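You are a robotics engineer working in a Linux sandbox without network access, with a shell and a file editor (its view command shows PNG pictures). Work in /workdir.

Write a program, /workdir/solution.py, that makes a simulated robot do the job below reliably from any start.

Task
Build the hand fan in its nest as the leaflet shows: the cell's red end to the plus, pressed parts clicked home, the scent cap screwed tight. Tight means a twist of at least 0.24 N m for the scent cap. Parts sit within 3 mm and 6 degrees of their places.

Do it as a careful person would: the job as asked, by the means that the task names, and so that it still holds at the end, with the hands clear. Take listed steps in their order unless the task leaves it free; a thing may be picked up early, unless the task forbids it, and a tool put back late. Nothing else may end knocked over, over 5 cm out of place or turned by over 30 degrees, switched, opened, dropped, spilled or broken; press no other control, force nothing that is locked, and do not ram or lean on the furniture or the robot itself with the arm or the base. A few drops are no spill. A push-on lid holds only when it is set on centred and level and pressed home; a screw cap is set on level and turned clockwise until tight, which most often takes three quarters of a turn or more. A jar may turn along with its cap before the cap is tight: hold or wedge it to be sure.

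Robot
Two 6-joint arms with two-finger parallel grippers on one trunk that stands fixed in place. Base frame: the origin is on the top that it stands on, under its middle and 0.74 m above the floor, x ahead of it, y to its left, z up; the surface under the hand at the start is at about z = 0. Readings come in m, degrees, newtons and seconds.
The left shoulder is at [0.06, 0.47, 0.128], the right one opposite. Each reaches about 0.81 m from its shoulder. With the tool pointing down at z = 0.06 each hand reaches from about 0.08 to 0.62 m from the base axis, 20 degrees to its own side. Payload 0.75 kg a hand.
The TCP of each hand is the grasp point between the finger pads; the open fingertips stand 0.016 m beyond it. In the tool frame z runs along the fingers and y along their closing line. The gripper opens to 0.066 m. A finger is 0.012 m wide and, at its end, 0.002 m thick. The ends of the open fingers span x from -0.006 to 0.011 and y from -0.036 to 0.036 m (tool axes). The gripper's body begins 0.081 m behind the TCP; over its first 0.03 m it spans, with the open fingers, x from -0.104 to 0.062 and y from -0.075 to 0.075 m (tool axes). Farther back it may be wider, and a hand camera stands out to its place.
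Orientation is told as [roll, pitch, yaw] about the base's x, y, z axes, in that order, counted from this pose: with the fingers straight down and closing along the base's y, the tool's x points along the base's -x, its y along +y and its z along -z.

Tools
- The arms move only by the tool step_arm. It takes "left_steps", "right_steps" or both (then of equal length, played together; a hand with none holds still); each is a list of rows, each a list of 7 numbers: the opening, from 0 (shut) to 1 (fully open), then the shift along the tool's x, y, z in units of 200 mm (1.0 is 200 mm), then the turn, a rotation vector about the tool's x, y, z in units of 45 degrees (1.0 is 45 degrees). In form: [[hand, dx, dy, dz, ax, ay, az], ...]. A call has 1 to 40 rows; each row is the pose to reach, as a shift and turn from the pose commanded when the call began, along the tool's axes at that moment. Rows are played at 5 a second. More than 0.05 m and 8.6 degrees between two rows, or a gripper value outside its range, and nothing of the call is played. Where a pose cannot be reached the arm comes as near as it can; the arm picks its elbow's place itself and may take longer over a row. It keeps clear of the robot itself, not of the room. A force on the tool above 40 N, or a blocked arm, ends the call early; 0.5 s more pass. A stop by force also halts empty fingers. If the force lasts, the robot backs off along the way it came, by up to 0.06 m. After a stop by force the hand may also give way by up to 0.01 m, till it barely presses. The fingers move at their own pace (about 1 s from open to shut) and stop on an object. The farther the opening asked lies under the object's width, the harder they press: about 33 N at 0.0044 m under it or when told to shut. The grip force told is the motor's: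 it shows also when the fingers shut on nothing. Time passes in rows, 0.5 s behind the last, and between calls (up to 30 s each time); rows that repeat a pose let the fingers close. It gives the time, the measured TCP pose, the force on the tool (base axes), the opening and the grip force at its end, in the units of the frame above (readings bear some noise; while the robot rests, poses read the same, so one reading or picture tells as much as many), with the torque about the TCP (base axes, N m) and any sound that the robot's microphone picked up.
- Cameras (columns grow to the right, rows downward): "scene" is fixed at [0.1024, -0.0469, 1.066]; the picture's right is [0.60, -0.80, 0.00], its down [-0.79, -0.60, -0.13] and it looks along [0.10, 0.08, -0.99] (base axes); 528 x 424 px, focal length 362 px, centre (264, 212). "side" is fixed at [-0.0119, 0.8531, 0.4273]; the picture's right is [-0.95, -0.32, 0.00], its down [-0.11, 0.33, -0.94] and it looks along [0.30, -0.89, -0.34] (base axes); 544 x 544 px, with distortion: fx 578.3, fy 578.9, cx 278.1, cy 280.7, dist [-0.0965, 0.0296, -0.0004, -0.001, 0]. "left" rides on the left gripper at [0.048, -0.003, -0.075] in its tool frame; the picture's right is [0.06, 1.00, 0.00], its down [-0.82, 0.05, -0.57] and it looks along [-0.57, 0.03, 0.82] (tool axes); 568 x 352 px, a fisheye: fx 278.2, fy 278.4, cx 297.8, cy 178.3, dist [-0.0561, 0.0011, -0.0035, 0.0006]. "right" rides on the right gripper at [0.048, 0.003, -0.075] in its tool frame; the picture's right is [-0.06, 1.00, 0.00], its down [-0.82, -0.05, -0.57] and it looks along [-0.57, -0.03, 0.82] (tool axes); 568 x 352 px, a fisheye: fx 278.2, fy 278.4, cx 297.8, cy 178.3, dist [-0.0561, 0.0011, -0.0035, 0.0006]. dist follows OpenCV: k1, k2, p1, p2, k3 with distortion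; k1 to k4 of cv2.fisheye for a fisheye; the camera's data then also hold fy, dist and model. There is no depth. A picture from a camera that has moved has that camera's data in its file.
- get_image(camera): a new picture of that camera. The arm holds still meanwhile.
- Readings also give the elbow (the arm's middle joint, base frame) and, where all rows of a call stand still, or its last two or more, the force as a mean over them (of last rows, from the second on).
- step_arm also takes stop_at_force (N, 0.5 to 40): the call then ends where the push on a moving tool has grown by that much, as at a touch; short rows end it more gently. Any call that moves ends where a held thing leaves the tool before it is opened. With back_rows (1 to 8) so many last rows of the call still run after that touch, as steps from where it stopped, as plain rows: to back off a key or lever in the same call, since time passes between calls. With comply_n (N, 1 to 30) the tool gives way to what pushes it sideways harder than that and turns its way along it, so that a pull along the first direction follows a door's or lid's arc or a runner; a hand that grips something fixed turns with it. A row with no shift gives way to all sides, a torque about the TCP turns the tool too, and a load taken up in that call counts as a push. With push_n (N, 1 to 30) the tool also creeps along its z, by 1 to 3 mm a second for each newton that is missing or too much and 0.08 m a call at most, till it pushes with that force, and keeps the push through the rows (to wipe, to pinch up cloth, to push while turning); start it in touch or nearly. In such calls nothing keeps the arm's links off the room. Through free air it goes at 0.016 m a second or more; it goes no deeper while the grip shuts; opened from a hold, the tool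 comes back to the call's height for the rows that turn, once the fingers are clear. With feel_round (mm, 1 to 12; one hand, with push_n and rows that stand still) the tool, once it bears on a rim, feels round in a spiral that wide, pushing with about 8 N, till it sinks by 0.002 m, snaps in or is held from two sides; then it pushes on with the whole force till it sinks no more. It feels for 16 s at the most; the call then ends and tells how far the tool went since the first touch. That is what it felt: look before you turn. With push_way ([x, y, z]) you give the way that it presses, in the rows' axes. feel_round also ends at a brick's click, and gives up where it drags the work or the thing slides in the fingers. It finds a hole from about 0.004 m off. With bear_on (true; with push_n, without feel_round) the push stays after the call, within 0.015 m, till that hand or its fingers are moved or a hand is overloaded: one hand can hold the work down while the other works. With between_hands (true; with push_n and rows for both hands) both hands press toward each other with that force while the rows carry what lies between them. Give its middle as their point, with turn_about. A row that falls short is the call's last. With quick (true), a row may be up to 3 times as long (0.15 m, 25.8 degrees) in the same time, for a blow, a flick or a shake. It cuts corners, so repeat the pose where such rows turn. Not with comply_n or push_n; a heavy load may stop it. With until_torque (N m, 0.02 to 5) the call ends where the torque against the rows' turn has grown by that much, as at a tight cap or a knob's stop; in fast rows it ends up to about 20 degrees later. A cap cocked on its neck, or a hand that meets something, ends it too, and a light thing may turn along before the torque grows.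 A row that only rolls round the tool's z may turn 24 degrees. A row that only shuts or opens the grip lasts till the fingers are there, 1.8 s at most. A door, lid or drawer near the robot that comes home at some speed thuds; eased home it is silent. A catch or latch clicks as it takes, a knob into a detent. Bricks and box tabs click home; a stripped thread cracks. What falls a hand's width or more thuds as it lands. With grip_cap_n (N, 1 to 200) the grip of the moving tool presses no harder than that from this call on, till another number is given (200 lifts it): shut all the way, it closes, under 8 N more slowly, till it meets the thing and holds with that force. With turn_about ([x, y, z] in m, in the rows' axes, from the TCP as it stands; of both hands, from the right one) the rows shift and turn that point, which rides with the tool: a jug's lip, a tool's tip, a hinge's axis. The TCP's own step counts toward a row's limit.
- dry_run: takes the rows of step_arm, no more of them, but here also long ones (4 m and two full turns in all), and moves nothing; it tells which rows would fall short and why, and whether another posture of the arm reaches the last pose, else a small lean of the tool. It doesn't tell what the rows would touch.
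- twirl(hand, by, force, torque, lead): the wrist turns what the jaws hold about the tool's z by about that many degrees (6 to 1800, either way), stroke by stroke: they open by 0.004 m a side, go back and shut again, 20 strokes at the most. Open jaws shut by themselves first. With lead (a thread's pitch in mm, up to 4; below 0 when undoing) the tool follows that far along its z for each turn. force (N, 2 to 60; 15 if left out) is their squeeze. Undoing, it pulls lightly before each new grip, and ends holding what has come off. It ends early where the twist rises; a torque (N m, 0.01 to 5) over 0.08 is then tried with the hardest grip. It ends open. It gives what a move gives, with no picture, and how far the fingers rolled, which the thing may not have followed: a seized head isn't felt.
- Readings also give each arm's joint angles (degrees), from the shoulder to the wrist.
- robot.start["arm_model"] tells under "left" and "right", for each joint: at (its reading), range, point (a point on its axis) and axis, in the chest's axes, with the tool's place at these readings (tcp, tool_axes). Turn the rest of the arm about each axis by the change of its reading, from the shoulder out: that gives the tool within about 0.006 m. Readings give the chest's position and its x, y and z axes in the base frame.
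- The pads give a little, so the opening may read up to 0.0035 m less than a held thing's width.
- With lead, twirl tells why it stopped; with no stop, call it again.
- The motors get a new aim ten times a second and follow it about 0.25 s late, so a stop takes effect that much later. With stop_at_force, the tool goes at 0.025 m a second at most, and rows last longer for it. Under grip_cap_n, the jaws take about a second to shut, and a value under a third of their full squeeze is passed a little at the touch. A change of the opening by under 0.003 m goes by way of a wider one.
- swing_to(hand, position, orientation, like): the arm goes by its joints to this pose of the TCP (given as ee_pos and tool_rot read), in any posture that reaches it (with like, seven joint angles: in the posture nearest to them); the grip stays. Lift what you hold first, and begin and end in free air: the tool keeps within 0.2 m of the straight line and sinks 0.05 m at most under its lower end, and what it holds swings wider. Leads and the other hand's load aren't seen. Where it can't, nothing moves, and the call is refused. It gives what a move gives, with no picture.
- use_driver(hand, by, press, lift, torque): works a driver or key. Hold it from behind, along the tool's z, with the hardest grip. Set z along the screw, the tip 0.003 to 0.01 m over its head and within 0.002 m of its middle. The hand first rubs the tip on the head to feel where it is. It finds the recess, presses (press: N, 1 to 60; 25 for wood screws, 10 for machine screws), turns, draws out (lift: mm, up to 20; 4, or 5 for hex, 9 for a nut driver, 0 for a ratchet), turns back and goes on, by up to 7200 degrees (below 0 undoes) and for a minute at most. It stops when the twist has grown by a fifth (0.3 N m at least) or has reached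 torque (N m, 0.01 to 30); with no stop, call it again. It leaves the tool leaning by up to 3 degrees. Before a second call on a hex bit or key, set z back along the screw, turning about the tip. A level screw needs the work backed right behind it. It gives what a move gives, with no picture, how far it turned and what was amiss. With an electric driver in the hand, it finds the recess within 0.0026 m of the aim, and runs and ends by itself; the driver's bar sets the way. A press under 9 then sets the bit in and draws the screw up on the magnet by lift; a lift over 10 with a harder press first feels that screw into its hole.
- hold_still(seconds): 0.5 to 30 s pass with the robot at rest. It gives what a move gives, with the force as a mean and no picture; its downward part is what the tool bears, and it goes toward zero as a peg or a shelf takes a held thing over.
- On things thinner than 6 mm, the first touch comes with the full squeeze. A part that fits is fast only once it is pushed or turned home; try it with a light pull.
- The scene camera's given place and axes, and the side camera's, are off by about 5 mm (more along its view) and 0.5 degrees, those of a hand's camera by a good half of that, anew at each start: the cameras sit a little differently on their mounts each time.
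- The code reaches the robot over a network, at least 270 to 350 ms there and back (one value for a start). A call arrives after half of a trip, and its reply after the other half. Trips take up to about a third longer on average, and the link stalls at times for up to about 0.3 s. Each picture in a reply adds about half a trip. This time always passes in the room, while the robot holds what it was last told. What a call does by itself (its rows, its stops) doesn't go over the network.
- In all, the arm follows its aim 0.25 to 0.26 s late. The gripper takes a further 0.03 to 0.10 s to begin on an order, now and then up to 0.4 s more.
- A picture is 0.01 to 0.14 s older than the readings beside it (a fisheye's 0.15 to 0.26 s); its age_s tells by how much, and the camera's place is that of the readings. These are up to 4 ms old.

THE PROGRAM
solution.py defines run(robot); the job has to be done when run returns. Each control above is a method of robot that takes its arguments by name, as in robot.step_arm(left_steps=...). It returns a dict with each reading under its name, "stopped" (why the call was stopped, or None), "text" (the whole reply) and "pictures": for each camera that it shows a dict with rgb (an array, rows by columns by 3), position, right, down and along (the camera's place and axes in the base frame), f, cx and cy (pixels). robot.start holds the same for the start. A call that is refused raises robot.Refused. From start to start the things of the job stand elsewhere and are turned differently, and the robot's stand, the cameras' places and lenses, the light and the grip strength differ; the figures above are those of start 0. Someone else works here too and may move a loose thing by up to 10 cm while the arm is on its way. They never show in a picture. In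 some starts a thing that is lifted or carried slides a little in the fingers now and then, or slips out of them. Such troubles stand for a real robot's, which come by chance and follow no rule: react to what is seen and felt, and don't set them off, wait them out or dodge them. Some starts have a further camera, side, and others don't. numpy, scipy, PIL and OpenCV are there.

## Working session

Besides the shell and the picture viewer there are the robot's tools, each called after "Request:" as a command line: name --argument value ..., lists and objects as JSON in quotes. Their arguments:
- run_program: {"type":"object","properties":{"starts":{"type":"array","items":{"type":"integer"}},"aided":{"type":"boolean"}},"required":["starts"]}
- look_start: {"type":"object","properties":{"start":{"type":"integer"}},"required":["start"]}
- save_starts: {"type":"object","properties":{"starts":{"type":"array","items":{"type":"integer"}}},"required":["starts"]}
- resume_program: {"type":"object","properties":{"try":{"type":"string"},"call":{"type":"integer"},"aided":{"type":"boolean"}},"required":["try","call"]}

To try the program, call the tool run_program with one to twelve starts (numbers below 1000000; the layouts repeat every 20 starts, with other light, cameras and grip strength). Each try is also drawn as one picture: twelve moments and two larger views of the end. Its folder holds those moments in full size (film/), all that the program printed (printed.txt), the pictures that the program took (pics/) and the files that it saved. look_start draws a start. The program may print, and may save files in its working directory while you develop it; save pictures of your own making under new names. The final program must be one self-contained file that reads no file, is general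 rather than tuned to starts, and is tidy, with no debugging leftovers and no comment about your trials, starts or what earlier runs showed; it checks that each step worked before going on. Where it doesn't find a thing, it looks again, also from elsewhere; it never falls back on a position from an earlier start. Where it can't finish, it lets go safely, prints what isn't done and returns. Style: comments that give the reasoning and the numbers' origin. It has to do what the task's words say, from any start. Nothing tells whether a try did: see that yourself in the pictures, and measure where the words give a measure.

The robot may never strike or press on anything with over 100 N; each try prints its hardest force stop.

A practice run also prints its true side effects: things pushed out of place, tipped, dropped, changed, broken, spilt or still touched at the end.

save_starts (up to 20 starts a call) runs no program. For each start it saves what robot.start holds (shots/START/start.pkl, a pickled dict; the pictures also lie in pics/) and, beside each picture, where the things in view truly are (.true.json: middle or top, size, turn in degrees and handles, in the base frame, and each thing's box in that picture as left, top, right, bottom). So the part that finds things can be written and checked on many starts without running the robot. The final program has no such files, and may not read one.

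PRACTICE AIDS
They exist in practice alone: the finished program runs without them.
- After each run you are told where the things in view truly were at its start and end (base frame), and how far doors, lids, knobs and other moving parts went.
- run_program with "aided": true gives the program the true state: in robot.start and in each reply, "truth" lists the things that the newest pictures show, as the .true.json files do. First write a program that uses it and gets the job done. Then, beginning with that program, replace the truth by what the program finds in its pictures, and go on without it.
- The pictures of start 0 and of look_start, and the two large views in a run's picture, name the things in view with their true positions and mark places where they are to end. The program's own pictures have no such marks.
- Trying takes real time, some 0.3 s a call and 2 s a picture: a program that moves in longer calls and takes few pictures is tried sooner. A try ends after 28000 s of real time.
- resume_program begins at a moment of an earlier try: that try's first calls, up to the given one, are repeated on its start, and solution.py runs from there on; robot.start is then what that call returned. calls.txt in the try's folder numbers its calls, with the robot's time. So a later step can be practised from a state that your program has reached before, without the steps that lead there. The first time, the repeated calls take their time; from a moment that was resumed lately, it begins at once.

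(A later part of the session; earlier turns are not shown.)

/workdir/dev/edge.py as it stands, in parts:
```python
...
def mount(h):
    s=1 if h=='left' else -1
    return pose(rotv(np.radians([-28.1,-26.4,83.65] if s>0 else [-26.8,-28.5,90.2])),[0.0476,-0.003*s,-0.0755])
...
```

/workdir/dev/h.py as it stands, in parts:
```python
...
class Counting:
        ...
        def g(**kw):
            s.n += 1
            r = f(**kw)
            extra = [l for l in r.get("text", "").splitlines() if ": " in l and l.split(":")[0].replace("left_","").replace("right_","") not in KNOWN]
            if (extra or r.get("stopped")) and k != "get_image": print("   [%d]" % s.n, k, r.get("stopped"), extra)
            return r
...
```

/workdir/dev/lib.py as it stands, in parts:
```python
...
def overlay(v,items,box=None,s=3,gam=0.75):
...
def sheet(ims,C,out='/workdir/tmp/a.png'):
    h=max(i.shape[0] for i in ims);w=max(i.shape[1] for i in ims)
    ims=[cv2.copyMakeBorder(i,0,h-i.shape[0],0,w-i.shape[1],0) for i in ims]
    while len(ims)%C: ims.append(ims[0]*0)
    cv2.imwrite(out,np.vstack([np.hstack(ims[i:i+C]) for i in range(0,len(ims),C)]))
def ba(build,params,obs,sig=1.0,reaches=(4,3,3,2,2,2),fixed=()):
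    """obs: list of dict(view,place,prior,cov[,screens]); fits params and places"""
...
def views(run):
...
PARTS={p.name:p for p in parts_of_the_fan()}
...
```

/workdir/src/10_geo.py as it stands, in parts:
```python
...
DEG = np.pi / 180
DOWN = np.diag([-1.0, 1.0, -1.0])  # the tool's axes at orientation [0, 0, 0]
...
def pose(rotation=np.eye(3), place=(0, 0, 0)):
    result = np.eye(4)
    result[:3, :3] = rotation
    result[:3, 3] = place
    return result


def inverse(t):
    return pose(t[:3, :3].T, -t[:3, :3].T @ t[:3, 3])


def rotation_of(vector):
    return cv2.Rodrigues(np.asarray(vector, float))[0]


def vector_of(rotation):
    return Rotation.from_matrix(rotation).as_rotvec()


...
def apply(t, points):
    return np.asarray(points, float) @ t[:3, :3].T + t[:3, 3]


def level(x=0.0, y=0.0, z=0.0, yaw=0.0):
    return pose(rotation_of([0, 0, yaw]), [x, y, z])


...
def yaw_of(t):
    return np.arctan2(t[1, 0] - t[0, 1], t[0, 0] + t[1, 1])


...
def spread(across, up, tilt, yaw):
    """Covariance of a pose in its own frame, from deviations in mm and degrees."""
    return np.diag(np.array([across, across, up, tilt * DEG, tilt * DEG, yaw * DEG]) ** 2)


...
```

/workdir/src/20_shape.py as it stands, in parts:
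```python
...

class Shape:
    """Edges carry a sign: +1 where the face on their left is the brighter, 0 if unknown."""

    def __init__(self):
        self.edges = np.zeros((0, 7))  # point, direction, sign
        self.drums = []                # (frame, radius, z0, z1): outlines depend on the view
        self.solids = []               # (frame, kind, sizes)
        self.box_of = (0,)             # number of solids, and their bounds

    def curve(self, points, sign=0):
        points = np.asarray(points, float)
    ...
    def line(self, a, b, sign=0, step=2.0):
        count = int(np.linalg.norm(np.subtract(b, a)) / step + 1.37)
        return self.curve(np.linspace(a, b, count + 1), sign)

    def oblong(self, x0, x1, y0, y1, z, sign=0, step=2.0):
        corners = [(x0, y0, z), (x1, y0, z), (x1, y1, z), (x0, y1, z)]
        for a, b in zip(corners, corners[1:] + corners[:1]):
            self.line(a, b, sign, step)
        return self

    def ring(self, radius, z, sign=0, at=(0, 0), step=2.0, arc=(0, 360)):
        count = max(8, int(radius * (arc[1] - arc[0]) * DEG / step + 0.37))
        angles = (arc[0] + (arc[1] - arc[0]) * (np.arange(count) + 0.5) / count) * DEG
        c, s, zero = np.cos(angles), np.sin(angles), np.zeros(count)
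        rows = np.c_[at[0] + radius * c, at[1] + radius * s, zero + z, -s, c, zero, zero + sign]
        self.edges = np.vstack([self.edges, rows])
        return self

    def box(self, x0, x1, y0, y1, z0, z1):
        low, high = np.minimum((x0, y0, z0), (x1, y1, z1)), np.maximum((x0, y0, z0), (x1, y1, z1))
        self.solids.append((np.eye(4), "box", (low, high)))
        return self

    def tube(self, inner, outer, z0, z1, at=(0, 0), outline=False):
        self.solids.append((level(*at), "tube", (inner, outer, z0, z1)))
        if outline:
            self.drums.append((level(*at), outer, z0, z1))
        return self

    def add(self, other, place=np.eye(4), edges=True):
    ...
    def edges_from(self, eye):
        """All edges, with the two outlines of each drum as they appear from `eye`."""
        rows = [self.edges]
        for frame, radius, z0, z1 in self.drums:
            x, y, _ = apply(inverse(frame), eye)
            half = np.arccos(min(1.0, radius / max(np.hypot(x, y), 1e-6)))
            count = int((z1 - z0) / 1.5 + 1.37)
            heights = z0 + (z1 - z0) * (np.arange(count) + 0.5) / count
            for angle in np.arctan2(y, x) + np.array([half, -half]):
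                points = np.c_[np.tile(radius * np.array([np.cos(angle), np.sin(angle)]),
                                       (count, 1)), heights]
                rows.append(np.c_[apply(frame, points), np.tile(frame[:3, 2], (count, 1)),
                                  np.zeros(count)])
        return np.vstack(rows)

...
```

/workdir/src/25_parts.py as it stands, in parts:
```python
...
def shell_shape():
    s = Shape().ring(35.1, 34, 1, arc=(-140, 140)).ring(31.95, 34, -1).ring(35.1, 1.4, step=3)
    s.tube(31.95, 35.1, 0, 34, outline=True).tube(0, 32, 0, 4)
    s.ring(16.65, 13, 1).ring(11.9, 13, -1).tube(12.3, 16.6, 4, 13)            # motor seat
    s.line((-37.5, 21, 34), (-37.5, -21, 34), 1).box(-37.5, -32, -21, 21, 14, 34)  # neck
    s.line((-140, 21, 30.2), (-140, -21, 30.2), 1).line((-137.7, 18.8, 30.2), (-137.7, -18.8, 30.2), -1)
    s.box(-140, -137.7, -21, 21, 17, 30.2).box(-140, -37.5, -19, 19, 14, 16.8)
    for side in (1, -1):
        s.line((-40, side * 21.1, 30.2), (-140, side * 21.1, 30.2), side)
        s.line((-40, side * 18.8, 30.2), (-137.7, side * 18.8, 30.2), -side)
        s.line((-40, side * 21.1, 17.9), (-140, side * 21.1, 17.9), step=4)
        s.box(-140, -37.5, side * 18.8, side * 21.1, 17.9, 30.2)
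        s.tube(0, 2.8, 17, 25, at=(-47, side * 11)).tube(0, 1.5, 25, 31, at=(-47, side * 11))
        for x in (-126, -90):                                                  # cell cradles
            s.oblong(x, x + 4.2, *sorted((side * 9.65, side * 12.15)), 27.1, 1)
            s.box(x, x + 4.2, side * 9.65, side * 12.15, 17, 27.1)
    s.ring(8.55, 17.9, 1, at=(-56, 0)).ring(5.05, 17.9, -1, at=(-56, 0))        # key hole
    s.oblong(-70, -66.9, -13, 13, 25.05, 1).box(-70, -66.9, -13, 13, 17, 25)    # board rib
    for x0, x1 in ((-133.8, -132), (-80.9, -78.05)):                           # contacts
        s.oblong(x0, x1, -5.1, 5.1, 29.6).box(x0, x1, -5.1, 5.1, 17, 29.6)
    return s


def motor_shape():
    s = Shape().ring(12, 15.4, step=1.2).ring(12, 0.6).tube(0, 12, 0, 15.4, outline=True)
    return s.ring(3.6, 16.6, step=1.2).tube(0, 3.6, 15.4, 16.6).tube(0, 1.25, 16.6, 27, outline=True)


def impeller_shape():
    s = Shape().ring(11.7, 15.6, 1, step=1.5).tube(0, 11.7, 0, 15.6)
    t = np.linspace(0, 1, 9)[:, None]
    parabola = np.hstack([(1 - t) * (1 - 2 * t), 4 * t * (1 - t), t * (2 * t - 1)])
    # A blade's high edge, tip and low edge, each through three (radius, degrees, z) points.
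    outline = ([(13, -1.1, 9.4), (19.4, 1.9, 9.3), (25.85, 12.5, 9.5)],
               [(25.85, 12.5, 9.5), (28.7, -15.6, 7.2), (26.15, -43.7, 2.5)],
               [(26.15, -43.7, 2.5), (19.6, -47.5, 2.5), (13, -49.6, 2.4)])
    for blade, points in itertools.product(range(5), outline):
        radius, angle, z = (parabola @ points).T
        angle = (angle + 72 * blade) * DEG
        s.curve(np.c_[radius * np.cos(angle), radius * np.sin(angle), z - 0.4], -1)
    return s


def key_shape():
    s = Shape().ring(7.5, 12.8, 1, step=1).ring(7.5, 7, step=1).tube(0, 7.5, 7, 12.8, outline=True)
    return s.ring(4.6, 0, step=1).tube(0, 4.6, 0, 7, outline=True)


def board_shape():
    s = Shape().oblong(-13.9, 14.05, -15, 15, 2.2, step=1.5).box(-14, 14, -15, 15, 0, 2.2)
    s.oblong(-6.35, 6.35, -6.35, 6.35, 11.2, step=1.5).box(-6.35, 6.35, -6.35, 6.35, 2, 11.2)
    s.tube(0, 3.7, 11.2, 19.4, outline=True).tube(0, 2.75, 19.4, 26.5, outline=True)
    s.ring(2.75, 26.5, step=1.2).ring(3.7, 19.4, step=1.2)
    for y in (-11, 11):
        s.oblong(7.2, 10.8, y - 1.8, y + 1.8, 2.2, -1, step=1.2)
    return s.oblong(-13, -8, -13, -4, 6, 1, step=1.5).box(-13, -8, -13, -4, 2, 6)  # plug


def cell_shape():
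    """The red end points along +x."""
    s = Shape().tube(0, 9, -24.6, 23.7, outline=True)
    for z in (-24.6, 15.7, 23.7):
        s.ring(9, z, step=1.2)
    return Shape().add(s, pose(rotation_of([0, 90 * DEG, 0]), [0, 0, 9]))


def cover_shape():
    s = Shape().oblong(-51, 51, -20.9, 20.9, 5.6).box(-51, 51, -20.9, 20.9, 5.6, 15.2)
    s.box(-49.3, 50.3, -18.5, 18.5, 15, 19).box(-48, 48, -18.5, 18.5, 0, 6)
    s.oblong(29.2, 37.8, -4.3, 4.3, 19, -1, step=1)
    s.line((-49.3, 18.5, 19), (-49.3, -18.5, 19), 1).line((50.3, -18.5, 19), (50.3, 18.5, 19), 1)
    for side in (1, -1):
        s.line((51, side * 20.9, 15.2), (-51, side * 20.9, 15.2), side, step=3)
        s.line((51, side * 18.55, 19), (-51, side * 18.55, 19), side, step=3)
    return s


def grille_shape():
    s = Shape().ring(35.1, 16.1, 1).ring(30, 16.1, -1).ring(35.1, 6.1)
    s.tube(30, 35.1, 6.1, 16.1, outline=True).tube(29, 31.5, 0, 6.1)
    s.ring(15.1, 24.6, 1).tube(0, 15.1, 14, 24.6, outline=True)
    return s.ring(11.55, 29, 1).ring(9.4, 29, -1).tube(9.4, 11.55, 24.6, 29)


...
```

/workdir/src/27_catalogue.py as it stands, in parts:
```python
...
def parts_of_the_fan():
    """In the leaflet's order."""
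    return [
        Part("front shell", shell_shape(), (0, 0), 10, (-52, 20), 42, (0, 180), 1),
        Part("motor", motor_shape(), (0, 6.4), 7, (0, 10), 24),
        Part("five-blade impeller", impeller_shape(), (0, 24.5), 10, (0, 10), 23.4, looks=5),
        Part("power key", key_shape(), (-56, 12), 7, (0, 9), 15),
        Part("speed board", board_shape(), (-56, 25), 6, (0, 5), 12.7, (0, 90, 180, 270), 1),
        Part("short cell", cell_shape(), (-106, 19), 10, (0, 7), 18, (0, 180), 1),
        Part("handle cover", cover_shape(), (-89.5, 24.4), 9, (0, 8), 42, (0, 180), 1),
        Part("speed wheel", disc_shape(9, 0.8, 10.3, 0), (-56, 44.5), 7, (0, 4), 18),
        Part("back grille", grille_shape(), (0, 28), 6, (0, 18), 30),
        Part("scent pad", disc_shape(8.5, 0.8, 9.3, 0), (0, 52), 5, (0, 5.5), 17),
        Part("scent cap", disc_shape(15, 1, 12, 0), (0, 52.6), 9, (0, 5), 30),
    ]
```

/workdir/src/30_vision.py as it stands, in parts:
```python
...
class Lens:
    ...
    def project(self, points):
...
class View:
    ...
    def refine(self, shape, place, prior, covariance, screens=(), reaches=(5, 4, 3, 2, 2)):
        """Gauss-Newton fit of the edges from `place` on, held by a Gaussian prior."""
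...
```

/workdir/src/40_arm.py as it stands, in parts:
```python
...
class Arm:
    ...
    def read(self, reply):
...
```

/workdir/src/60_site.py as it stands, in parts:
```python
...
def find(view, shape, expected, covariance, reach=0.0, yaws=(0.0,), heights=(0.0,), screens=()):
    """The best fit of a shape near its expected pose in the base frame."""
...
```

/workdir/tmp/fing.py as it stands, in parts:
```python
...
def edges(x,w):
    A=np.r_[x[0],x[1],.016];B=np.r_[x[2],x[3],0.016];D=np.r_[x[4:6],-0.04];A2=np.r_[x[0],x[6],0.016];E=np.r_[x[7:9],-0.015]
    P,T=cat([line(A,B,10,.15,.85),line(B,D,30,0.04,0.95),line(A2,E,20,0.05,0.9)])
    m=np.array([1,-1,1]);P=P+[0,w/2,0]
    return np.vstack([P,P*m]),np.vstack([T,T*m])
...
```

View /workdir/tmp/a.png

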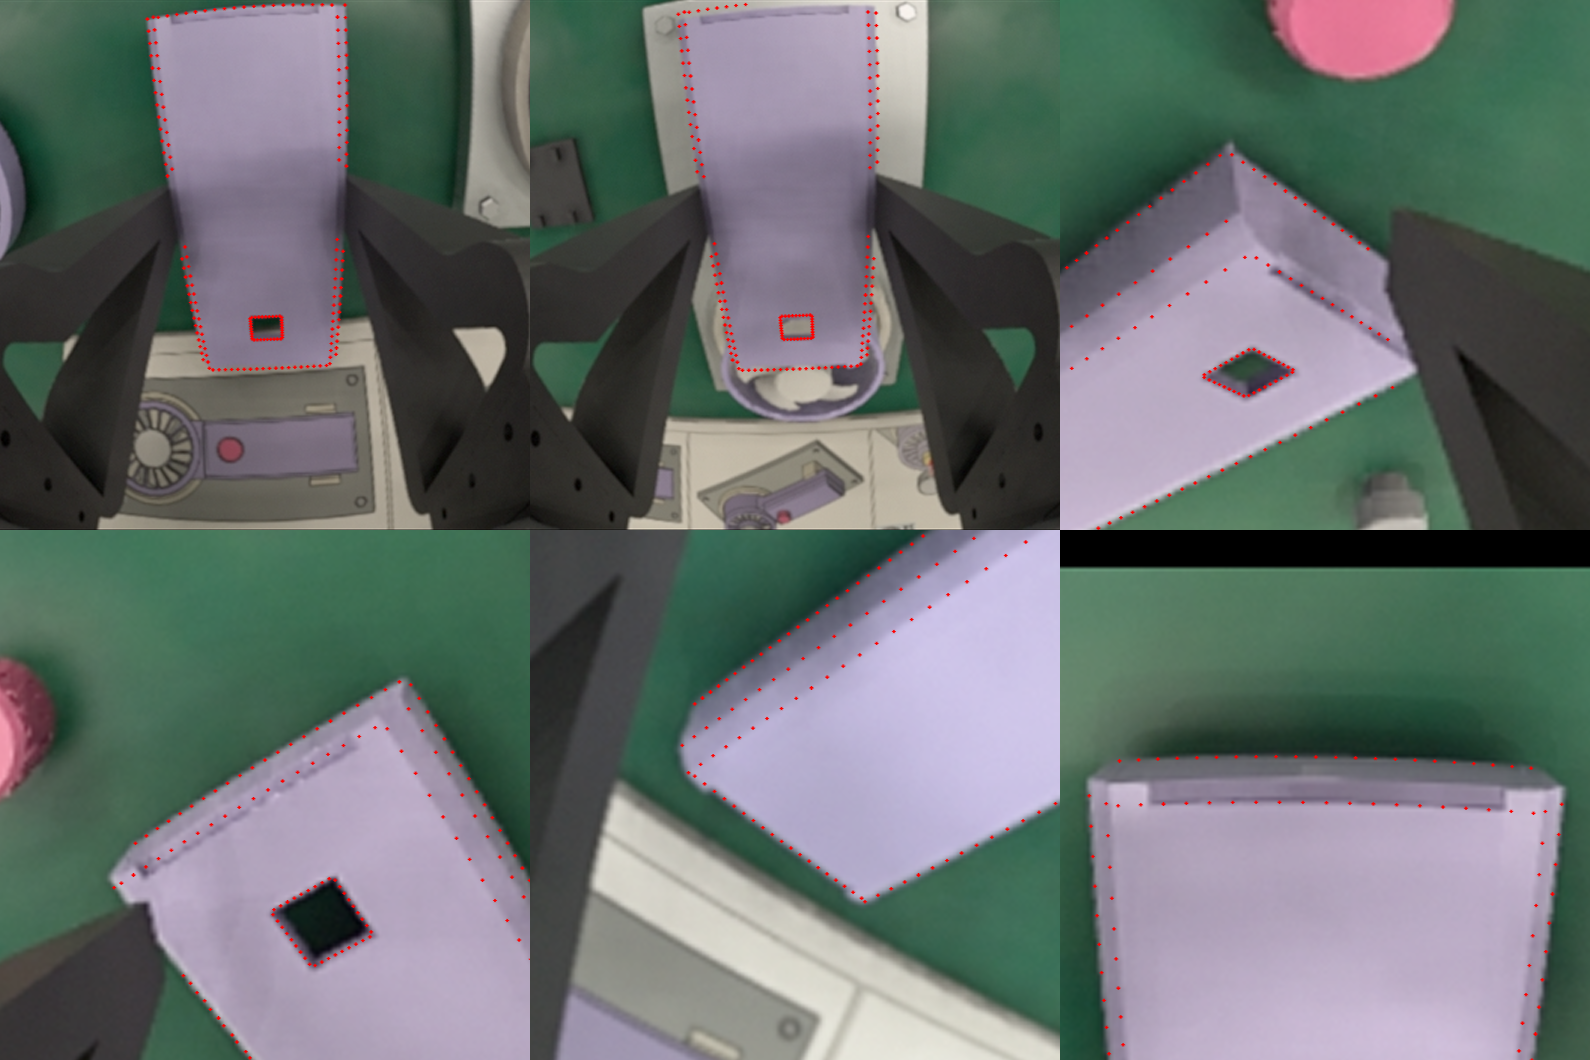

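```bash
cd /workdir && cat > tmp/v2.py <<'E'
exec(open('/workdir/dev/lib.py').read())
ims=[]
sh=PARTS['front shell'].shape
VV=[v for v in views('016_start12') if v.name=='front shell']
for i,v in enumerate(VV): print(i,inverse(v.place)[:3,3],round(v.refine(sh,v.place,v.place,spread(2,2,1,1)).support,2))
for i,x,h in ((1,-10,110),(6,-56,80),(7,-56,80),(8,-56,80),(9,-56,80),(12,-106,100)):
    v=VV[i];c=v.lens.project(apply(v.place,(x,0,24)))
    ims.append(overlay(v,[(sh,v.place)],s=530,box=(c,h)))
sheet(ims,3)
E
python3 tmp/v2.py
```

```text
0 [-13.93  24.59 133.71] 0.89
1 [  1.27 125.27  88.58] 0.75
2 [-63.76 -52.3  126.63] 0.86
3 [-124.02   12.26   78.4 ] 0.85
4 [ 37.12 -62.75 130.28] 0.85
5 [119.98  -8.99  89.41] 0.82
6 [-34.5  128.45  94.27] 0.85
7 [-115.5   -43.86  117.85] 0.91
8 [-24.76 -59.29 121.45] 0.88
9 [-71.57 122.9   90.33] 0.89
10 [-174.33  -41.51  125.64] 0.91
11 [-214.47   37.06   84.61] 0.88
12 [-80.58 -66.84 125.05] 0.92
```

View /workdir/tmp/a.png

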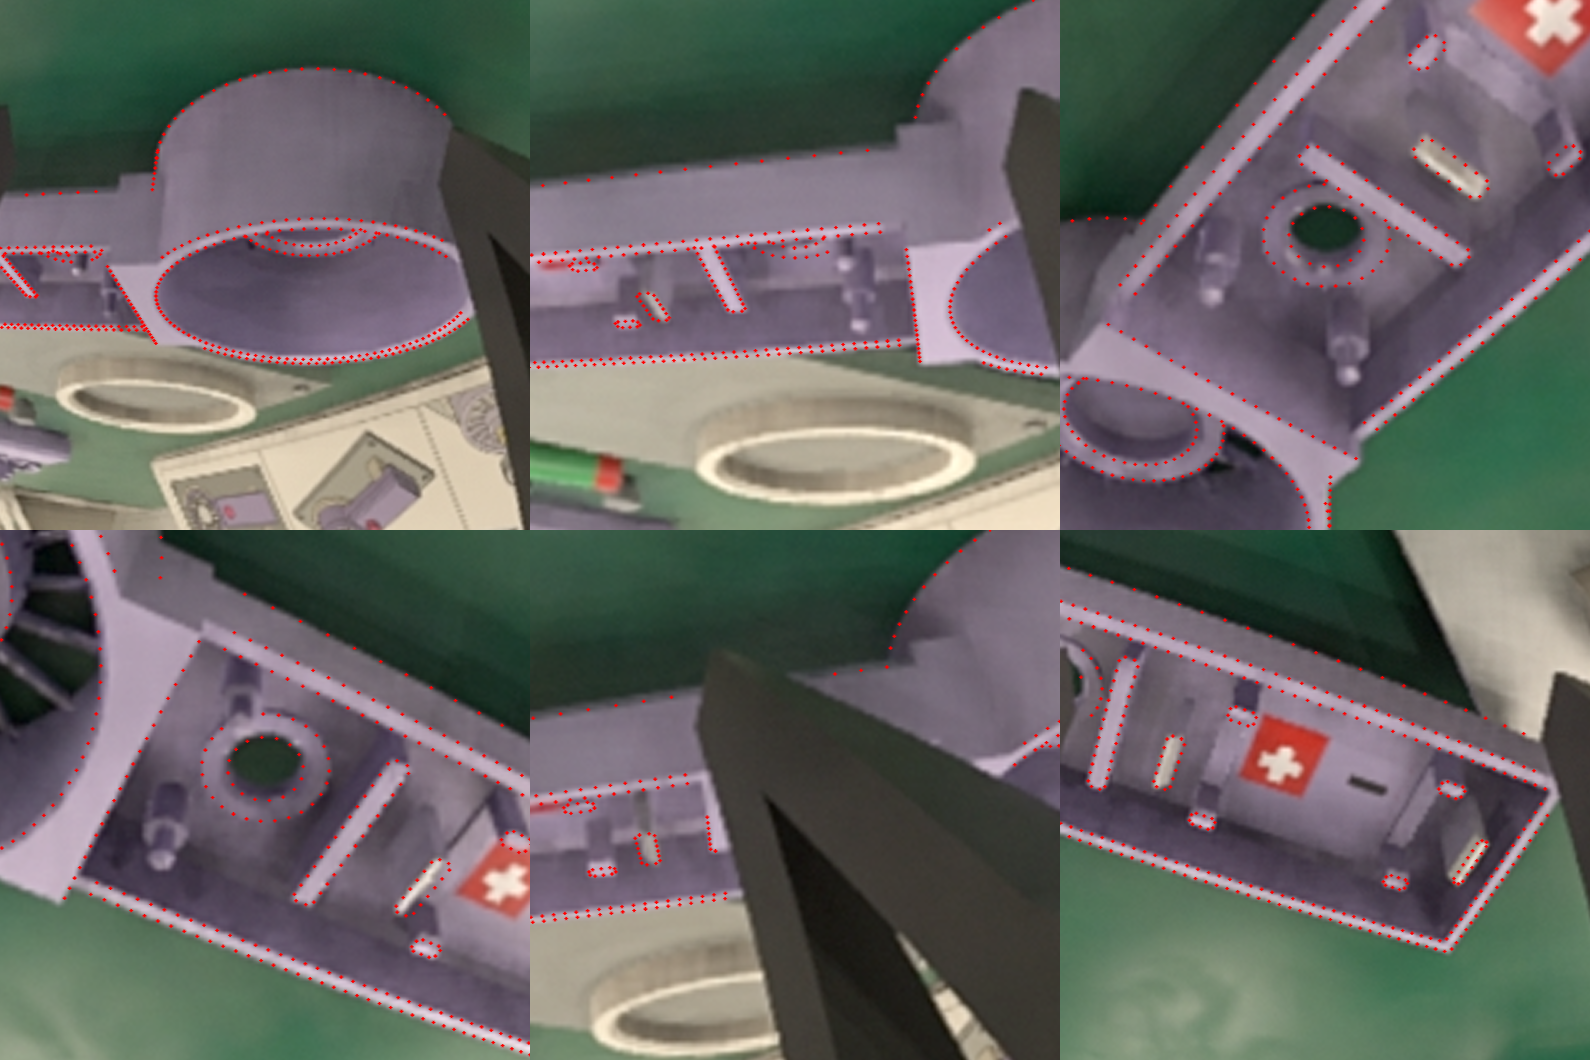

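```bash
cd /workdir && python3 - <<'E'
import re
s=open('src/20_shape.py').read()
s=s.replace('''class Shape:
    """Edges carry a sign: +1 where the face on their left is the brighter, 0 if unknown."""
''','''BRIM = 2  # sign of a top face's edge: brighter than the wall under it, where that is seen


class Shape:
    """Edges carry a sign: +1 where the face on their left is the brighter, 0 if unknown."""
''')
s=s.replace('''        rows = [self.edges]
''','''        rows = [self.edges.copy()]
        sign, view = rows[0][:, 6], eye - self.edges[:, :3]
        wall_seen = sign * (view[:, 0] * self.edges[:, 4] - view[:, 1] * self.edges[:, 3]) > 0
        sign[:] = np.where(np.abs(sign) == BRIM, np.sign(sign) * wall_seen, sign)
''')
open('src/20_shape.py','w').write(s)
E
cat > tmp/ba2.py <<'E'
exec(open('/workdir/dev/lib.py').read())
ALL=[v for r in ('016_start12','016_start6') for v in views(r)]
def obs_of(name,sh,minsup=0.45):
    out=[]
    for v in ALL:
        if v.name!=name: continue
        T=v.camera@v.place;pr=inverse(v.camera)@level(*T[:2,3],0,yaw_of(T))
        f=find(v,sh,v.camera@pr,spread(3,1.2,0.4,4),3)
        if f.support>minsup: out.append(dict(view=v,place=f.place,prior=pr,cov=spread(3,1.2,0.4,4)))
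    return out
def show(obs,sh,n=8,s=400): sheet([overlay(o['view'],[(sh,o['place'])],s=s) for o in obs[::max(1,len(obs)//n)][:n]],4)
def board(X,Y,t,p,ph,r1,h1,r2,h2,hx,hy,hs,a0,a1,b0,b1,az,c0,c1,d0,d1,cz):
    s = Shape().oblong(-X,X,-Y,Y,t,BRIM,step=1.5).oblong(-X,X,-Y,Y,0,-1,step=1.5).box(-X,X,-Y,Y,0,t)
    s.oblong(-p,p,-p,p,ph,1,step=1.2).box(-p,p,-p,p,t,ph)
    s.tube(0,r1,ph,h1,outline=True).tube(0,r2,h1,h2,outline=True).ring(r2,h2,1,step=1.2)
    for y in (-hy,hy): s.oblong(hx-hs,hx+hs,y-hs,y+hs,t,-BRIM,step=1.2)
    s.oblong(a0,a1,b0,b1,az,1,step=1.5).box(a0,a1,b0,b1,t,az)
    s.oblong(c0,c1,d0,d1,cz,0,step=1.5).box(c0,c1,d0,d1,t,cz)
    return s
def cover(X,Y,z0,z1,xa,xb,zt,ze,hx,hs,w):
    s = Shape().oblong(-X,X,-Y,Y,z0,step=3).box(-X,X,-Y,Y,z0,z1).box(xa,xb,-18,18,z1,zt).box(-48,48,-18.5,18.5,0,z0)
    s.oblong(hx-hs,hx+hs,-hs,hs,zt,-BRIM,step=1)
    s.line((xa,w,zt),(xa,-w,zt),BRIM).line((xb,-w,zt),(xb,w,zt),BRIM)
    s.line((-X,18,ze),(-X,-18,ze),BRIM).line((X,-18,ze),(X,18,ze),BRIM)
    for side in (1,-1): s.line((X,side*Y,z1),(-X,side*Y,z1),side*BRIM,step=3)
    return s
def key(r,z0,z1,r2): return Shape().ring(r,z1,BRIM,step=1).ring(r,z0,step=1).tube(0,r,z0,z1,outline=True).ring(r2,0,step=1).tube(0,r2,0,z0,outline=True)
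def disc(r,z0,z1): return Shape().ring(r,z1,BRIM,step=1.2).ring(r,z0,step=1.5).tube(0,r,0,z1,outline=True)
def cap(r,z1): return Shape().ring(r,z1,BRIM,step=1.2).tube(0,r,0,z1)
def motor(r,z1,r2,z2,r3,z3,zb):
    s=Shape().ring(r,z1,BRIM,step=1.2).ring(r,zb,-1).tube(0,r,0,z1)
    return s.ring(r2,z2,step=1.2).tube(0,r2,z1,z2).tube(0,r3,z2,z3,outline=True).ring(r3,z3,1,step=1)
def grille(R,ri,z0,z1,rh,zh,ro,rn,zn):
    s = Shape().ring(R,z1,BRIM).ring(ri,z1,-1).ring(R,z0).tube(ri,R,z0,z1,outline=True).tube(29,31.5,0,z0)
    s.ring(rh,zh,1).tube(0,rh,14,zh,outline=True)
    return s.ring(ro,zn,1).ring(rn,zn,-1).tube(rn,ro,zh,zn)
def cell(r,a,b,c):
    s = Shape().tube(0,r,a,c,outline=True)
    for z in (a,b,c): s.ring(r,z,step=1.2)
    return Shape().add(s, pose(rotation_of([0, 90 * DEG, 0]), [0, 0, r]))
M={'speed board':(board,dict(X=14,Y=15,t=1.6,p=6.3,ph=11,r1=3.7,h1=19.4,r2=2.9,h2=26.3,hx=9,hy=11,hs=1.8,a0=-13,a1=-8,b0=-13,b1=-4,az=5.5,c0=-13,c1=-8.5,d0=3.5,d1=12.5,cz=3.5),('Y',)),
'handle cover':(cover,dict(X=51,Y=20.9,z0=5.6,z1=15.2,xa=-49.2,xb=49.2,zt=19,ze=16,hx=33.5,hs=4.3,w=14),('X','w')),
'power key':(key,dict(r=7.5,z0=7,z1=12.5,r2=4.6),()),'speed wheel':(disc,dict(r=9,z0=.8,z1=10.3),()),'scent pad':(disc,dict(r=8.5,z0=.8,z1=9.3),()),
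'scent cap':(cap,dict(r=14.7,z1=12),()),'motor':(motor,dict(r=12,z1=15.4,r2=3.6,z2=16.6,r3=1.25,z3=26.5,zb=0.5),()),
'back grille':(grille,dict(R=35.1,ri=30,z0=6.1,z1=16.1,rh=15.1,zh=24.6,ro=11.55,rn=9.4,zn=29),()),'short cell':(cell,dict(r=9,a=-24.6,b=15.7,c=23.7),())}
if __name__=='__main__':
  for name in sys.argv[1:]:
    print('==',name);f,P,fx=M[name];obs=obs_of(name,f(**P));p=ba(f,P,obs,1.0,(3,3,2,2,2,2),fixed=fx)
    print('dz',np.array([(o['view'].camera@o['place'])[2,3] for o in obs]))
    show(obs,f(**p))
E
python3 tmp/ba2.py "handle cover" "power key" "speed wheel" "scent pad" "scent cap" motor "back grille" "short cell" "speed board"
```

```text
== handle cover
med 0.119 support [0.96 0.92 0.97 0.99 0.91 0.86 0.91 0.95 0.96 0.98 0.99 0.98 0.83]
X=51.00, Y=21.04, z0=5.88, z1=16.05, xa=-49.88, xb=49.13, zt=19.93, ze=18.08, hx=32.93, hs=4.41, w=14.00
sd>0.15: {'z0': np.float64(0.32), 'z1': np.float64(0.3), 'zt': np.float64(0.29), 'ze': np.float64(0.29)}
dz [ 1.13 -0.37 -0.96  0.69  0.16 -0.04 -0.4   0.87  1.39  1.2   0.35  1.01  1.12]
== power key
med 0.202 support [0.89 0.98 0.88 0.71 0.89 1.   0.79 0.86 0.9  0.96 0.86 0.78 0.97 0.71 0.84 0.92]
r=7.48, z0=5.34, z1=11.93, r2=4.74
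sd>0.15: {'z0': np.float64(0.26), 'z1': np.float64(0.24), 'r2': np.float64(0.15)}
dz [ 0.99  0.62  0.31 -1.31 -0.24 -0.05 -0.69  0.64 -0.1   0.28  0.02  0.58  0.11 -1.06 -0.88  1.01]
== speed wheel
med 0.225 support [0.78 1.   0.94 0.92 0.85 0.87 0.94 0.88 0.91 0.98 0.82 0.9  0.99 0.94 1.   0.91 0.9  0.95 0.93 0.86 0.98]
r=9.06, z0=1.35, z1=11.00
sd>0.15: {'z0': np.float64(0.54), 'z1': np.float64(0.49)}
dz [ 0.42 -0.64 -0.94 -0.81 -0.79  0.66 -0.74 -0.89  0.89  0.06  0.52  0.2   0.49  0.04 -0.03  1.42  0.37  0.29 -0.15  0.76  0.65]
== scent pad
med 0.17 support [0.92 1.   0.95 0.94 0.85 1.   0.92 0.99 0.95 0.94 0.91 0.87 0.85 0.91 0.95 0.85 0.95]
r=8.51, z0=0.74, z1=9.22
sd>0.15: {'z0': np.float64(0.56), 'z1': np.float64(0.52)}
dz [-0.18 -1.08 -0.88 -0.65 -0.89 -1.06  0.05 -1.24  1.11  0.78  0.75  0.78  1.13  0.47  0.67 -0.1   0.31]
== scent cap
med 0.308 support [0.85 0.94 0.86 0.71 0.87 0.95 0.92 0.85 0.85 1.   0.85 0.87 0.96 0.87 0.83 0.9  0.82 0.87 0.78 0.77 0.95]
r=14.94, z1=12.52
sd>0.15: {'z1': np.float64(0.59)}
dz [ 0.52 -0.52 -0.74 -0.35 -0.63  1.16 -0.9  -0.54  0.01 -0.37  0.43  0.73  1.2   0.44  0.45 -1.56  1.03  0.76  0.62 -0.02  0.45]
== motor
med 0.245 support [0.68 0.83 0.94 0.86 0.85 0.71 0.91 0.74 0.71 0.81 0.82 0.83 0.89 0.77 0.72 0.66 0.91 0.76 0.75 0.84 0.91]
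r=12.05, z1=15.54, r2=3.69, z2=16.77, r3=1.45, z3=26.73, zb=1.10
sd>0.15: {'z1': np.float64(0.41), 'z2': np.float64(0.41), 'z3': np.float64(0.36), 'zb': np.float64(0.48)}
dz [ 0.09  0.81  0.82  1.46  0.59 -1.47  0.62  0.53  0.33 -1.59  1.36  0.45  0.13  0.08  0.12 -0.1  -0.62  0.21  0.54 -1.9   1.12]
== back grille
med 0.135 support [0.93 0.94 0.89 0.93 0.94 0.91 0.94 0.94 0.94 0.93 0.92 0.92 0.9  0.93 0.94 0.92 0.89 0.93 0.93 0.96 0.87]
R=35.22, ri=30.18, z0=6.16, z1=16.23, rh=15.15, zh=24.77, ro=11.58, rn=9.59, zn=29.31
sd>0.15: {'R': np.float64(0.16), 'z0': np.float64(0.45), 'z1': np.float64(0.41), 'zh': np.float64(0.38), 'zn': np.float64(0.37)}
dz [ 1.21  0.11 -0.26  0.43  0.7  -0.04  1.71  0.14  0.45  1.11 -0.34 -0.58 -0.08 -0.43 -0.67 -0.43 -0.22 -0.49 -0.43 -0.11 -0.81]
== short cell
med 0.171 support [0.99 0.85 0.76 0.8  0.97 0.94 0.84 0.92 0.94 0.99 0.93 0.9  0.77 0.85 0.91 0.93 0.63 0.97 0.96 0.96 0.75]
r=9.15, a=-24.92, b=15.96, c=24.01
sd>0.15: {'a': np.float64(0.44), 'b': np.float64(0.44), 'c': np.float64(0.44)}
dz [ 0.87  0.12 -1.64 -0.36 -0.56 -0.64  0.19 -0.39 -0.07  0.63  0.74  0.48  0.99  0.32  0.16  0.56  0.2   0.71  0.01  0.73 -0.15]
== speed board
med 0.165 support [0.78 0.76 0.76 0.8  0.73 0.91 0.86 0.8  0.79 0.91 0.73 0.75 0.82 0.69 0.87 0.69 0.84 0.84 0.82 0.73 0.88]
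X=14.02, Y=15.00, t=1.67, p=6.35, ph=10.76, r1=3.77, h1=19.40, r2=2.68, h2=26.09, hx=8.99, hy=10.97, hs=1.81, a0=-13.22, a1=-8.19, b0=-12.00, b1=-3.00, az=4.55, c0=-12.84, c1=-8.41, d0=3.82, d1=12.46, cz=2.96
sd>0.15: {'h1': np.float64(1.0)}
dz [ 1.55  1.21  1.21  1.1   1.93  0.75  1.29  1.05  1.12  2.19  0.3  -0.27 -0.7   0.15 -0.07  0.2  -0.47 -0.18 -0.29 -0.4   0.6 ]
```

View /workdir/tmp/a.png

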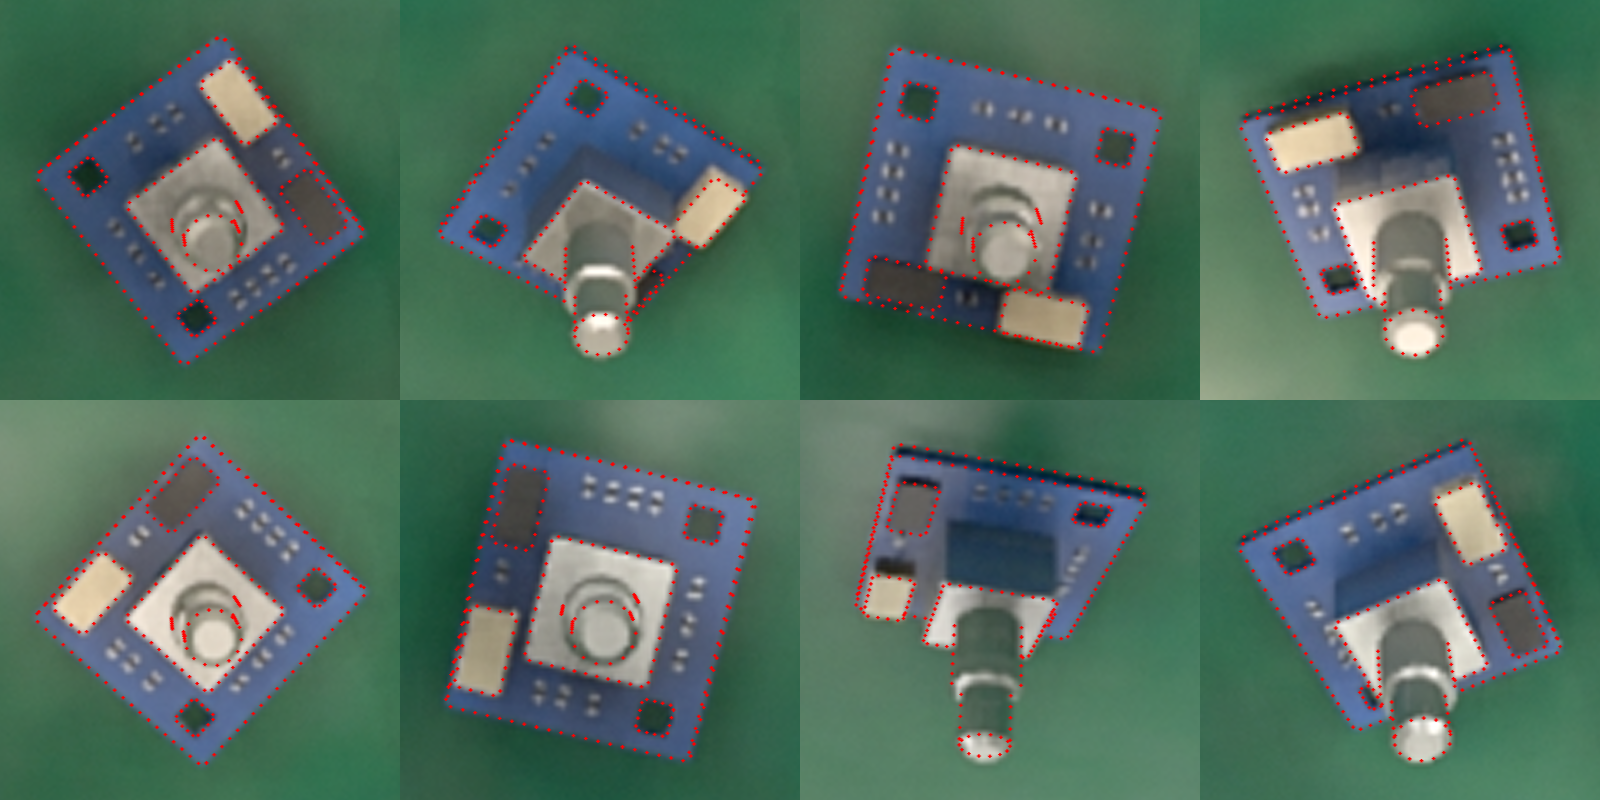

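```bash
cd /workdir && python3 - <<'E'
s=open('src/25_parts.py').read()
a=s.index('def motor_shape'); b=s.index('def impeller_shape')
s=s[:a]+'''def motor_shape():
    """Its bare side mirrors the bench, so only the dark foot and the top make edges."""
    s = Shape().ring(12, 15.4, BRIM, step=1.2).ring(12, 1, -1).tube(0, 12, 0, 15.4)
    s.ring(3.65, 16.6, step=1.2).tube(0, 3.65, 15.4, 16.6)
    return s.tube(0, 1.45, 16.6, 26.6, outline=True).ring(1.45, 26.6, 1)


'''+s[b:]
a=s.index('def key_shape')
s=s[:a]+'''def key_shape():
    s = Shape().ring(7.5, 12, BRIM, step=1).ring(7.5, 5.4, step=1).ring(4.7, 0, step=1)
    return s.tube(0, 7.5, 5.4, 12, outline=True).tube(0, 4.7, 0, 5.4, outline=True)


def board_shape():
    s = Shape().oblong(-14, 14, -15, 15, 1.65, BRIM, 1.5).oblong(-14, 14, -15, 15, 0, -1, 1.5)
    s.box(-14, 14, -15, 15, 0, 1.65)
    for y in (-11, 11):                                                        # pin holes
        s.oblong(7.2, 10.8, y - 1.8, y + 1.8, 1.65, -BRIM, 1.2)
    for sides, top, sign in (((-6.35, 6.35, -6.35, 6.35), 10.75, 1),           # pot
                             ((-13.2, -8.2, -12, -3), 4.55, 1),                # plug
                             ((-12.85, -8.4, 3.8, 12.45), 3, 0)):              # chip
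        s.oblong(*sides, top, sign, 1.3).box(*sides, 1.65, top)
    s.tube(0, 3.75, 10.75, 19.4, outline=True).tube(0, 2.7, 19.4, 26.1, outline=True)
    return s.ring(2.7, 26.1, 1, step=1.2)


def cell_shape():
    """The red end points along +x."""
    s = Shape().tube(0, 9.05, -24.7, 23.8, outline=True)
    for z in (-24.7, 15.8, 23.8):
        s.ring(9.05, z, step=1.2)
    return Shape().add(s, pose(rotation_of([0, 90 * DEG, 0]), [0, 0, 9]))


def cover_shape():
    s = Shape().oblong(-51, 51, -21, 21, 5.6, step=3).box(-51, 51, -21, 21, 5.6, 15.75)
    s.box(-49.9, 49.1, -18, 18, 15.75, 19.6).box(-48, 48, -18.5, 18.5, 0, 5.6)
    s.oblong(28.55, 37.35, -4.4, 4.4, 19.6, -BRIM, 1)
    for side, end in ((1, 49.1), (-1, -49.9)):
        s.line((51, side * 21, 15.75), (-51, side * 21, 15.75), side * BRIM, 3)
        s.line((end, -14, 19.6), (end, 14, 19.6), side * BRIM)
        s.line((side * 51, -18, 17.8), (side * 51, 18, 17.8), side * BRIM)
    return s


def grille_shape():
    s = Shape().ring(35.1, 16.1, BRIM).ring(30.05, 16.1, -1).ring(35.1, 6.1)
    s.tube(30.05, 35.1, 6.1, 16.1, outline=True).tube(29, 31.5, 0, 6.1)
    s.ring(15.1, 24.6, 1).tube(0, 15.1, 14, 24.6, outline=True)
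    return s.ring(11.55, 29.15, 1).ring(9.55, 29.15, -1).tube(9.55, 11.55, 24.6, 29.15)


def disc_shape(radius, low, high):
    """Both rims are rounded off; `low` and `high` are where the straight side ends."""
    s = Shape().ring(radius, high, BRIM, step=1.2).ring(radius, low, step=1.5)
    return s.tube(0, radius, 0, high, outline=True)


def cap_shape():
    """Like the motor's, its side is a mirror."""
    return Shape().ring(14.95, 12.2, BRIM, step=1.2).tube(0, 14.95, 0, 12.2)
'''
s=s.replace('''    s = Shape().ring(35.1, 34, 1, arc=(-140, 140))''','''    s = Shape().ring(35.1, 34, BRIM, arc=(-140, 140))''')
s=s.replace('''s.line((-140, 21, 30.2), (-140, -21, 30.2), 1).line((-137.7, 18.8, 30.2), (-137.7, -18.8, 30.2), -1)''','''s.line((-140, 21, 30.2), (-140, -21, 30.2), BRIM)
    s.line((-137.7, 18.8, 30.2), (-137.7, -18.8, 30.2), -1)''')
s=s.replace("(-140, side * 21.1, 30.2), side)","(-140, side * 21.1, 30.2), side * BRIM)")
s=s.replace("s = Shape().ring(11.7, 15.6, 1, step=1.5)","s = Shape().ring(11.7, 15.6, BRIM, step=1.5)")
open('src/25_parts.py','w').write(s)
s=open('src/27_catalogue.py').read()
s=s.replace("disc_shape(9, 0.8, 10.3, 0)","disc_shape(9.05, 0.8, 10.5)").replace("disc_shape(8.5, 0.8, 9.3, 0)","disc_shape(8.5, 0.75, 9.25)").replace("disc_shape(15, 1, 12, 0)","cap_shape()").replace("(-89.5, 24.4)","(-89, 24.6)")
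open('src/27_catalogue.py','w').write(s)
E
cat > tmp/v2.py <<'E'
exec(open('/workdir/dev/lib.py').read())
ims=[]
for r in ('013','014','015'):
  for v in views(r):
    if v.name.endswith(' held'):
        p=PARTS[v.name[:-5]]
        fits=[]
        for d in (0,-1.5,1.5,-3,3):
            st=level(y=d)@v.place
            fits.append(v.refine(p.shape,st,v.place,spread(1.5,1.5,1,1.5),reaches=(3,3,2,2)))
        f=max(fits,key=lambda f:f.support)
        T=v.mount@f.place
        print(r,v.name,np.array([g.support for g in fits]),T[:3,3],(T[:3,3]-(v.mount@v.place)[:3,3]),np.degrees(vector_of(T[:3,:3]@DOWN)))
        if 'board' in v.name or 'key' in v.name: ims.append(overlay(v,[(p.shape,f.place)],s=400))
sheet(ims[::1][:12],4)
E
python3 tmp/v2.py
```

```text
013 front shell held [0.84 0.83 0.83 0.43 0.57] [-44.62   0.01  44.02] [-0.    0.01 -0.02] [-0.03  9.57 -0.01]
013 front shell held [0.79 0.79 0.78 0.31 0.49] [-44.41  -0.07  44.38] [-0.03 -0.1  -0.01] [ 0.26  9.94 -0.07]
013 front shell held [0.77 0.78 0.79 0.31 0.5 ] [-44.38  -0.09  44.46] [-0.06 -0.07 -0.08] [ 0.38 10.   -0.09]
013 front shell held [0.74 0.71 0.78 0.31 0.51] [-43.98   0.09  44.96] [-0.11 -0.01 -0.23] [ 0.09 10.67 -0.09]
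013 motor held [0.73 0.72 0.74 0.15 0.24] [ 5.31  0.1  26.96] [ 0.14  0.02 -0.17] [  -8.94    6.86 -102.07]
013 motor held [0.71 0.7  0.74 0.13 0.19] [ 5.19  0.08 27.12] [ 0.07 -0.02 -0.09] [  -8.67    6.8  -102.09]
013 motor held [0.71 0.7  0.74 0.26 0.22] [ 5.13  0.08 27.23] [ 0.05 -0.01 -0.07] [  -8.63    6.73 -102.09]
013 motor held [0.74 0.25 0.74 0.18 0.29] [ 4.43  0.1  24.81] [ 0.44 -0.16 -1.67] [  -7.31    5.78 -102.17]
013 five-blade impeller held [0.93 0.94 0.92 0.9  0.93] [ 3.95  0.23 25.74] [ 0.    0.02 -0.01] [  -0.63   -0.74 -142.53]
013 five-blade impeller held [0.86 0.88 0.86 0.25 0.45] [ 3.74  0.16 26.04] [-0.11 -0.02  0.19] [   0.03   -0.29 -142.48]
013 five-blade impeller held [0.87 0.87 0.86 0.3  0.8 ] [ 3.77  0.19 25.9 ] [-0.02 -0.01  0.04] [   0.11   -0.31 -142.54]
013 five-blade impeller held [0.93 0.94 0.95 0.89 0.91] [ 3.95  0.12 24.81] [ 0.26  0.02 -0.51] [  -0.61   -0.17 -142.21]
013 power key held [0.57 0.32 0.62 0.62 0.31] [ 2.31 -0.07 24.15] [ 0.07  0.04 -1.01] [-3.36 -9.55 39.06]
013 power key held [0.58 0.44 0.17 0.13 0.31] [ 2.07  0.25 24.45] [-0.08  0.15 -0.49] [-3.23 -9.46 39.07]
013 power key held [0.38 0.29 0.33 0.42 0.14] [ 3.14 -0.45 25.18] [ 0.87 -0.48  0.23] [-3.34 -9.69 39.05]
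013 power key held [0.68 0.36 0.68 0.66 0.39] [ 2.03  0.06 24.12] [-0.03  0.06 -0.6 ] [-3.32 -9.37 39.06]
014 speed board held [0.39 0.19 0.42 0.16 0.31] [ 7.99 -0.06 20.82] [-0.61 -0.02 -1.21] [-23.95  23.56 -87.06]
014 speed board held [0.34 0.33 0.46 0.18 0.31] [ 6.9   0.04 22.44] [-1.75  0.04  0.23] [-23.98  23.41 -87.73]
014 speed board held [0.36 0.26 0.46 0.27 0.47] [ 7.01  0.1  22.08] [-1.61  0.04 -0.26] [-24.11  23.16 -88.23]
014 speed board held [0.35 0.3  0.42 0.29 0.4 ] [ 6.92  0.26 21.76] [-1.42  0.2  -0.74] [-25.74  21.95 -86.88]
014 short cell held [0.78 0.79 0.78 0.32 0.34] [ 2.97 -0.03 23.27] [ 0.03  0.04 -0.07] [  15.16    0.5  -179.2 ]
014 short cell held [0.79 0.81 0.77 0.26 0.21] [ 2.34  0.04 24.2 ] [-0.3   0.05  0.56] [-17.11  -0.61 178.77]
014 short cell held [0.83 0.87 0.79 0.42 0.35] [ 2.47 -0.08 23.65] [-0.17 -0.01  0.3 ] [  17.29    0.51 -179.04]
014 short cell held [0.82 0.51 0.85 0.42 0.24] [ 2.42 -0.04 23.32] [-0.14 -0.03  0.23] [  17.12    0.47 -178.7 ]
014 handle cover held [0.89 0.58 0.64 0.59 0.72] [ 1.14 -0.03 24.35] [-0.67  0.    0.78] [ 0.21 -0.8   0.06]
014 handle cover held [0.68 0.68 0.45 0.67 0.38] [ 0.66  0.02 24.82] [-2.   -0.1   1.65] [-0.06 -0.74 -0.01]
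014 handle cover held [0.86 0.87 0.65 0.47 0.32] [ 0.57 -0.05 24.88] [-1.63 -0.14  1.54] [ 0.18 -1.01  0.04]
014 handle cover held [0.39 0.38 0.45 0.39 0.51] [ 0.61  0.65 21.62] [-2.56  0.37 -1.78] [ 0.08 -3.08  1.06]
015 speed board held [0.39 0.27 0.52 0.24 0.51] [ 6.12  0.07 22.51] [-1.74 -0.01  0.07] [-24.22  23.45 -87.45]
015 speed board held [0.38 0.24 0.49 0.25 0.51] [ 6.18  0.04 22.31] [-1.69 -0.06 -0.15] [-24.09  23.36 -87.49]
015 speed board held [0.37 0.28 0.49 0.25 0.49] [ 6.14  0.04 22.41] [-1.66 -0.1  -0.25] [-24.1   23.32 -87.56]
015 speed board held [0.54 0.25 0.54 0.24 0.54] [ 6.18  0.06 22.43] [-1.62 -0.09 -0.21] [-24.35  23.5  -87.56]
```

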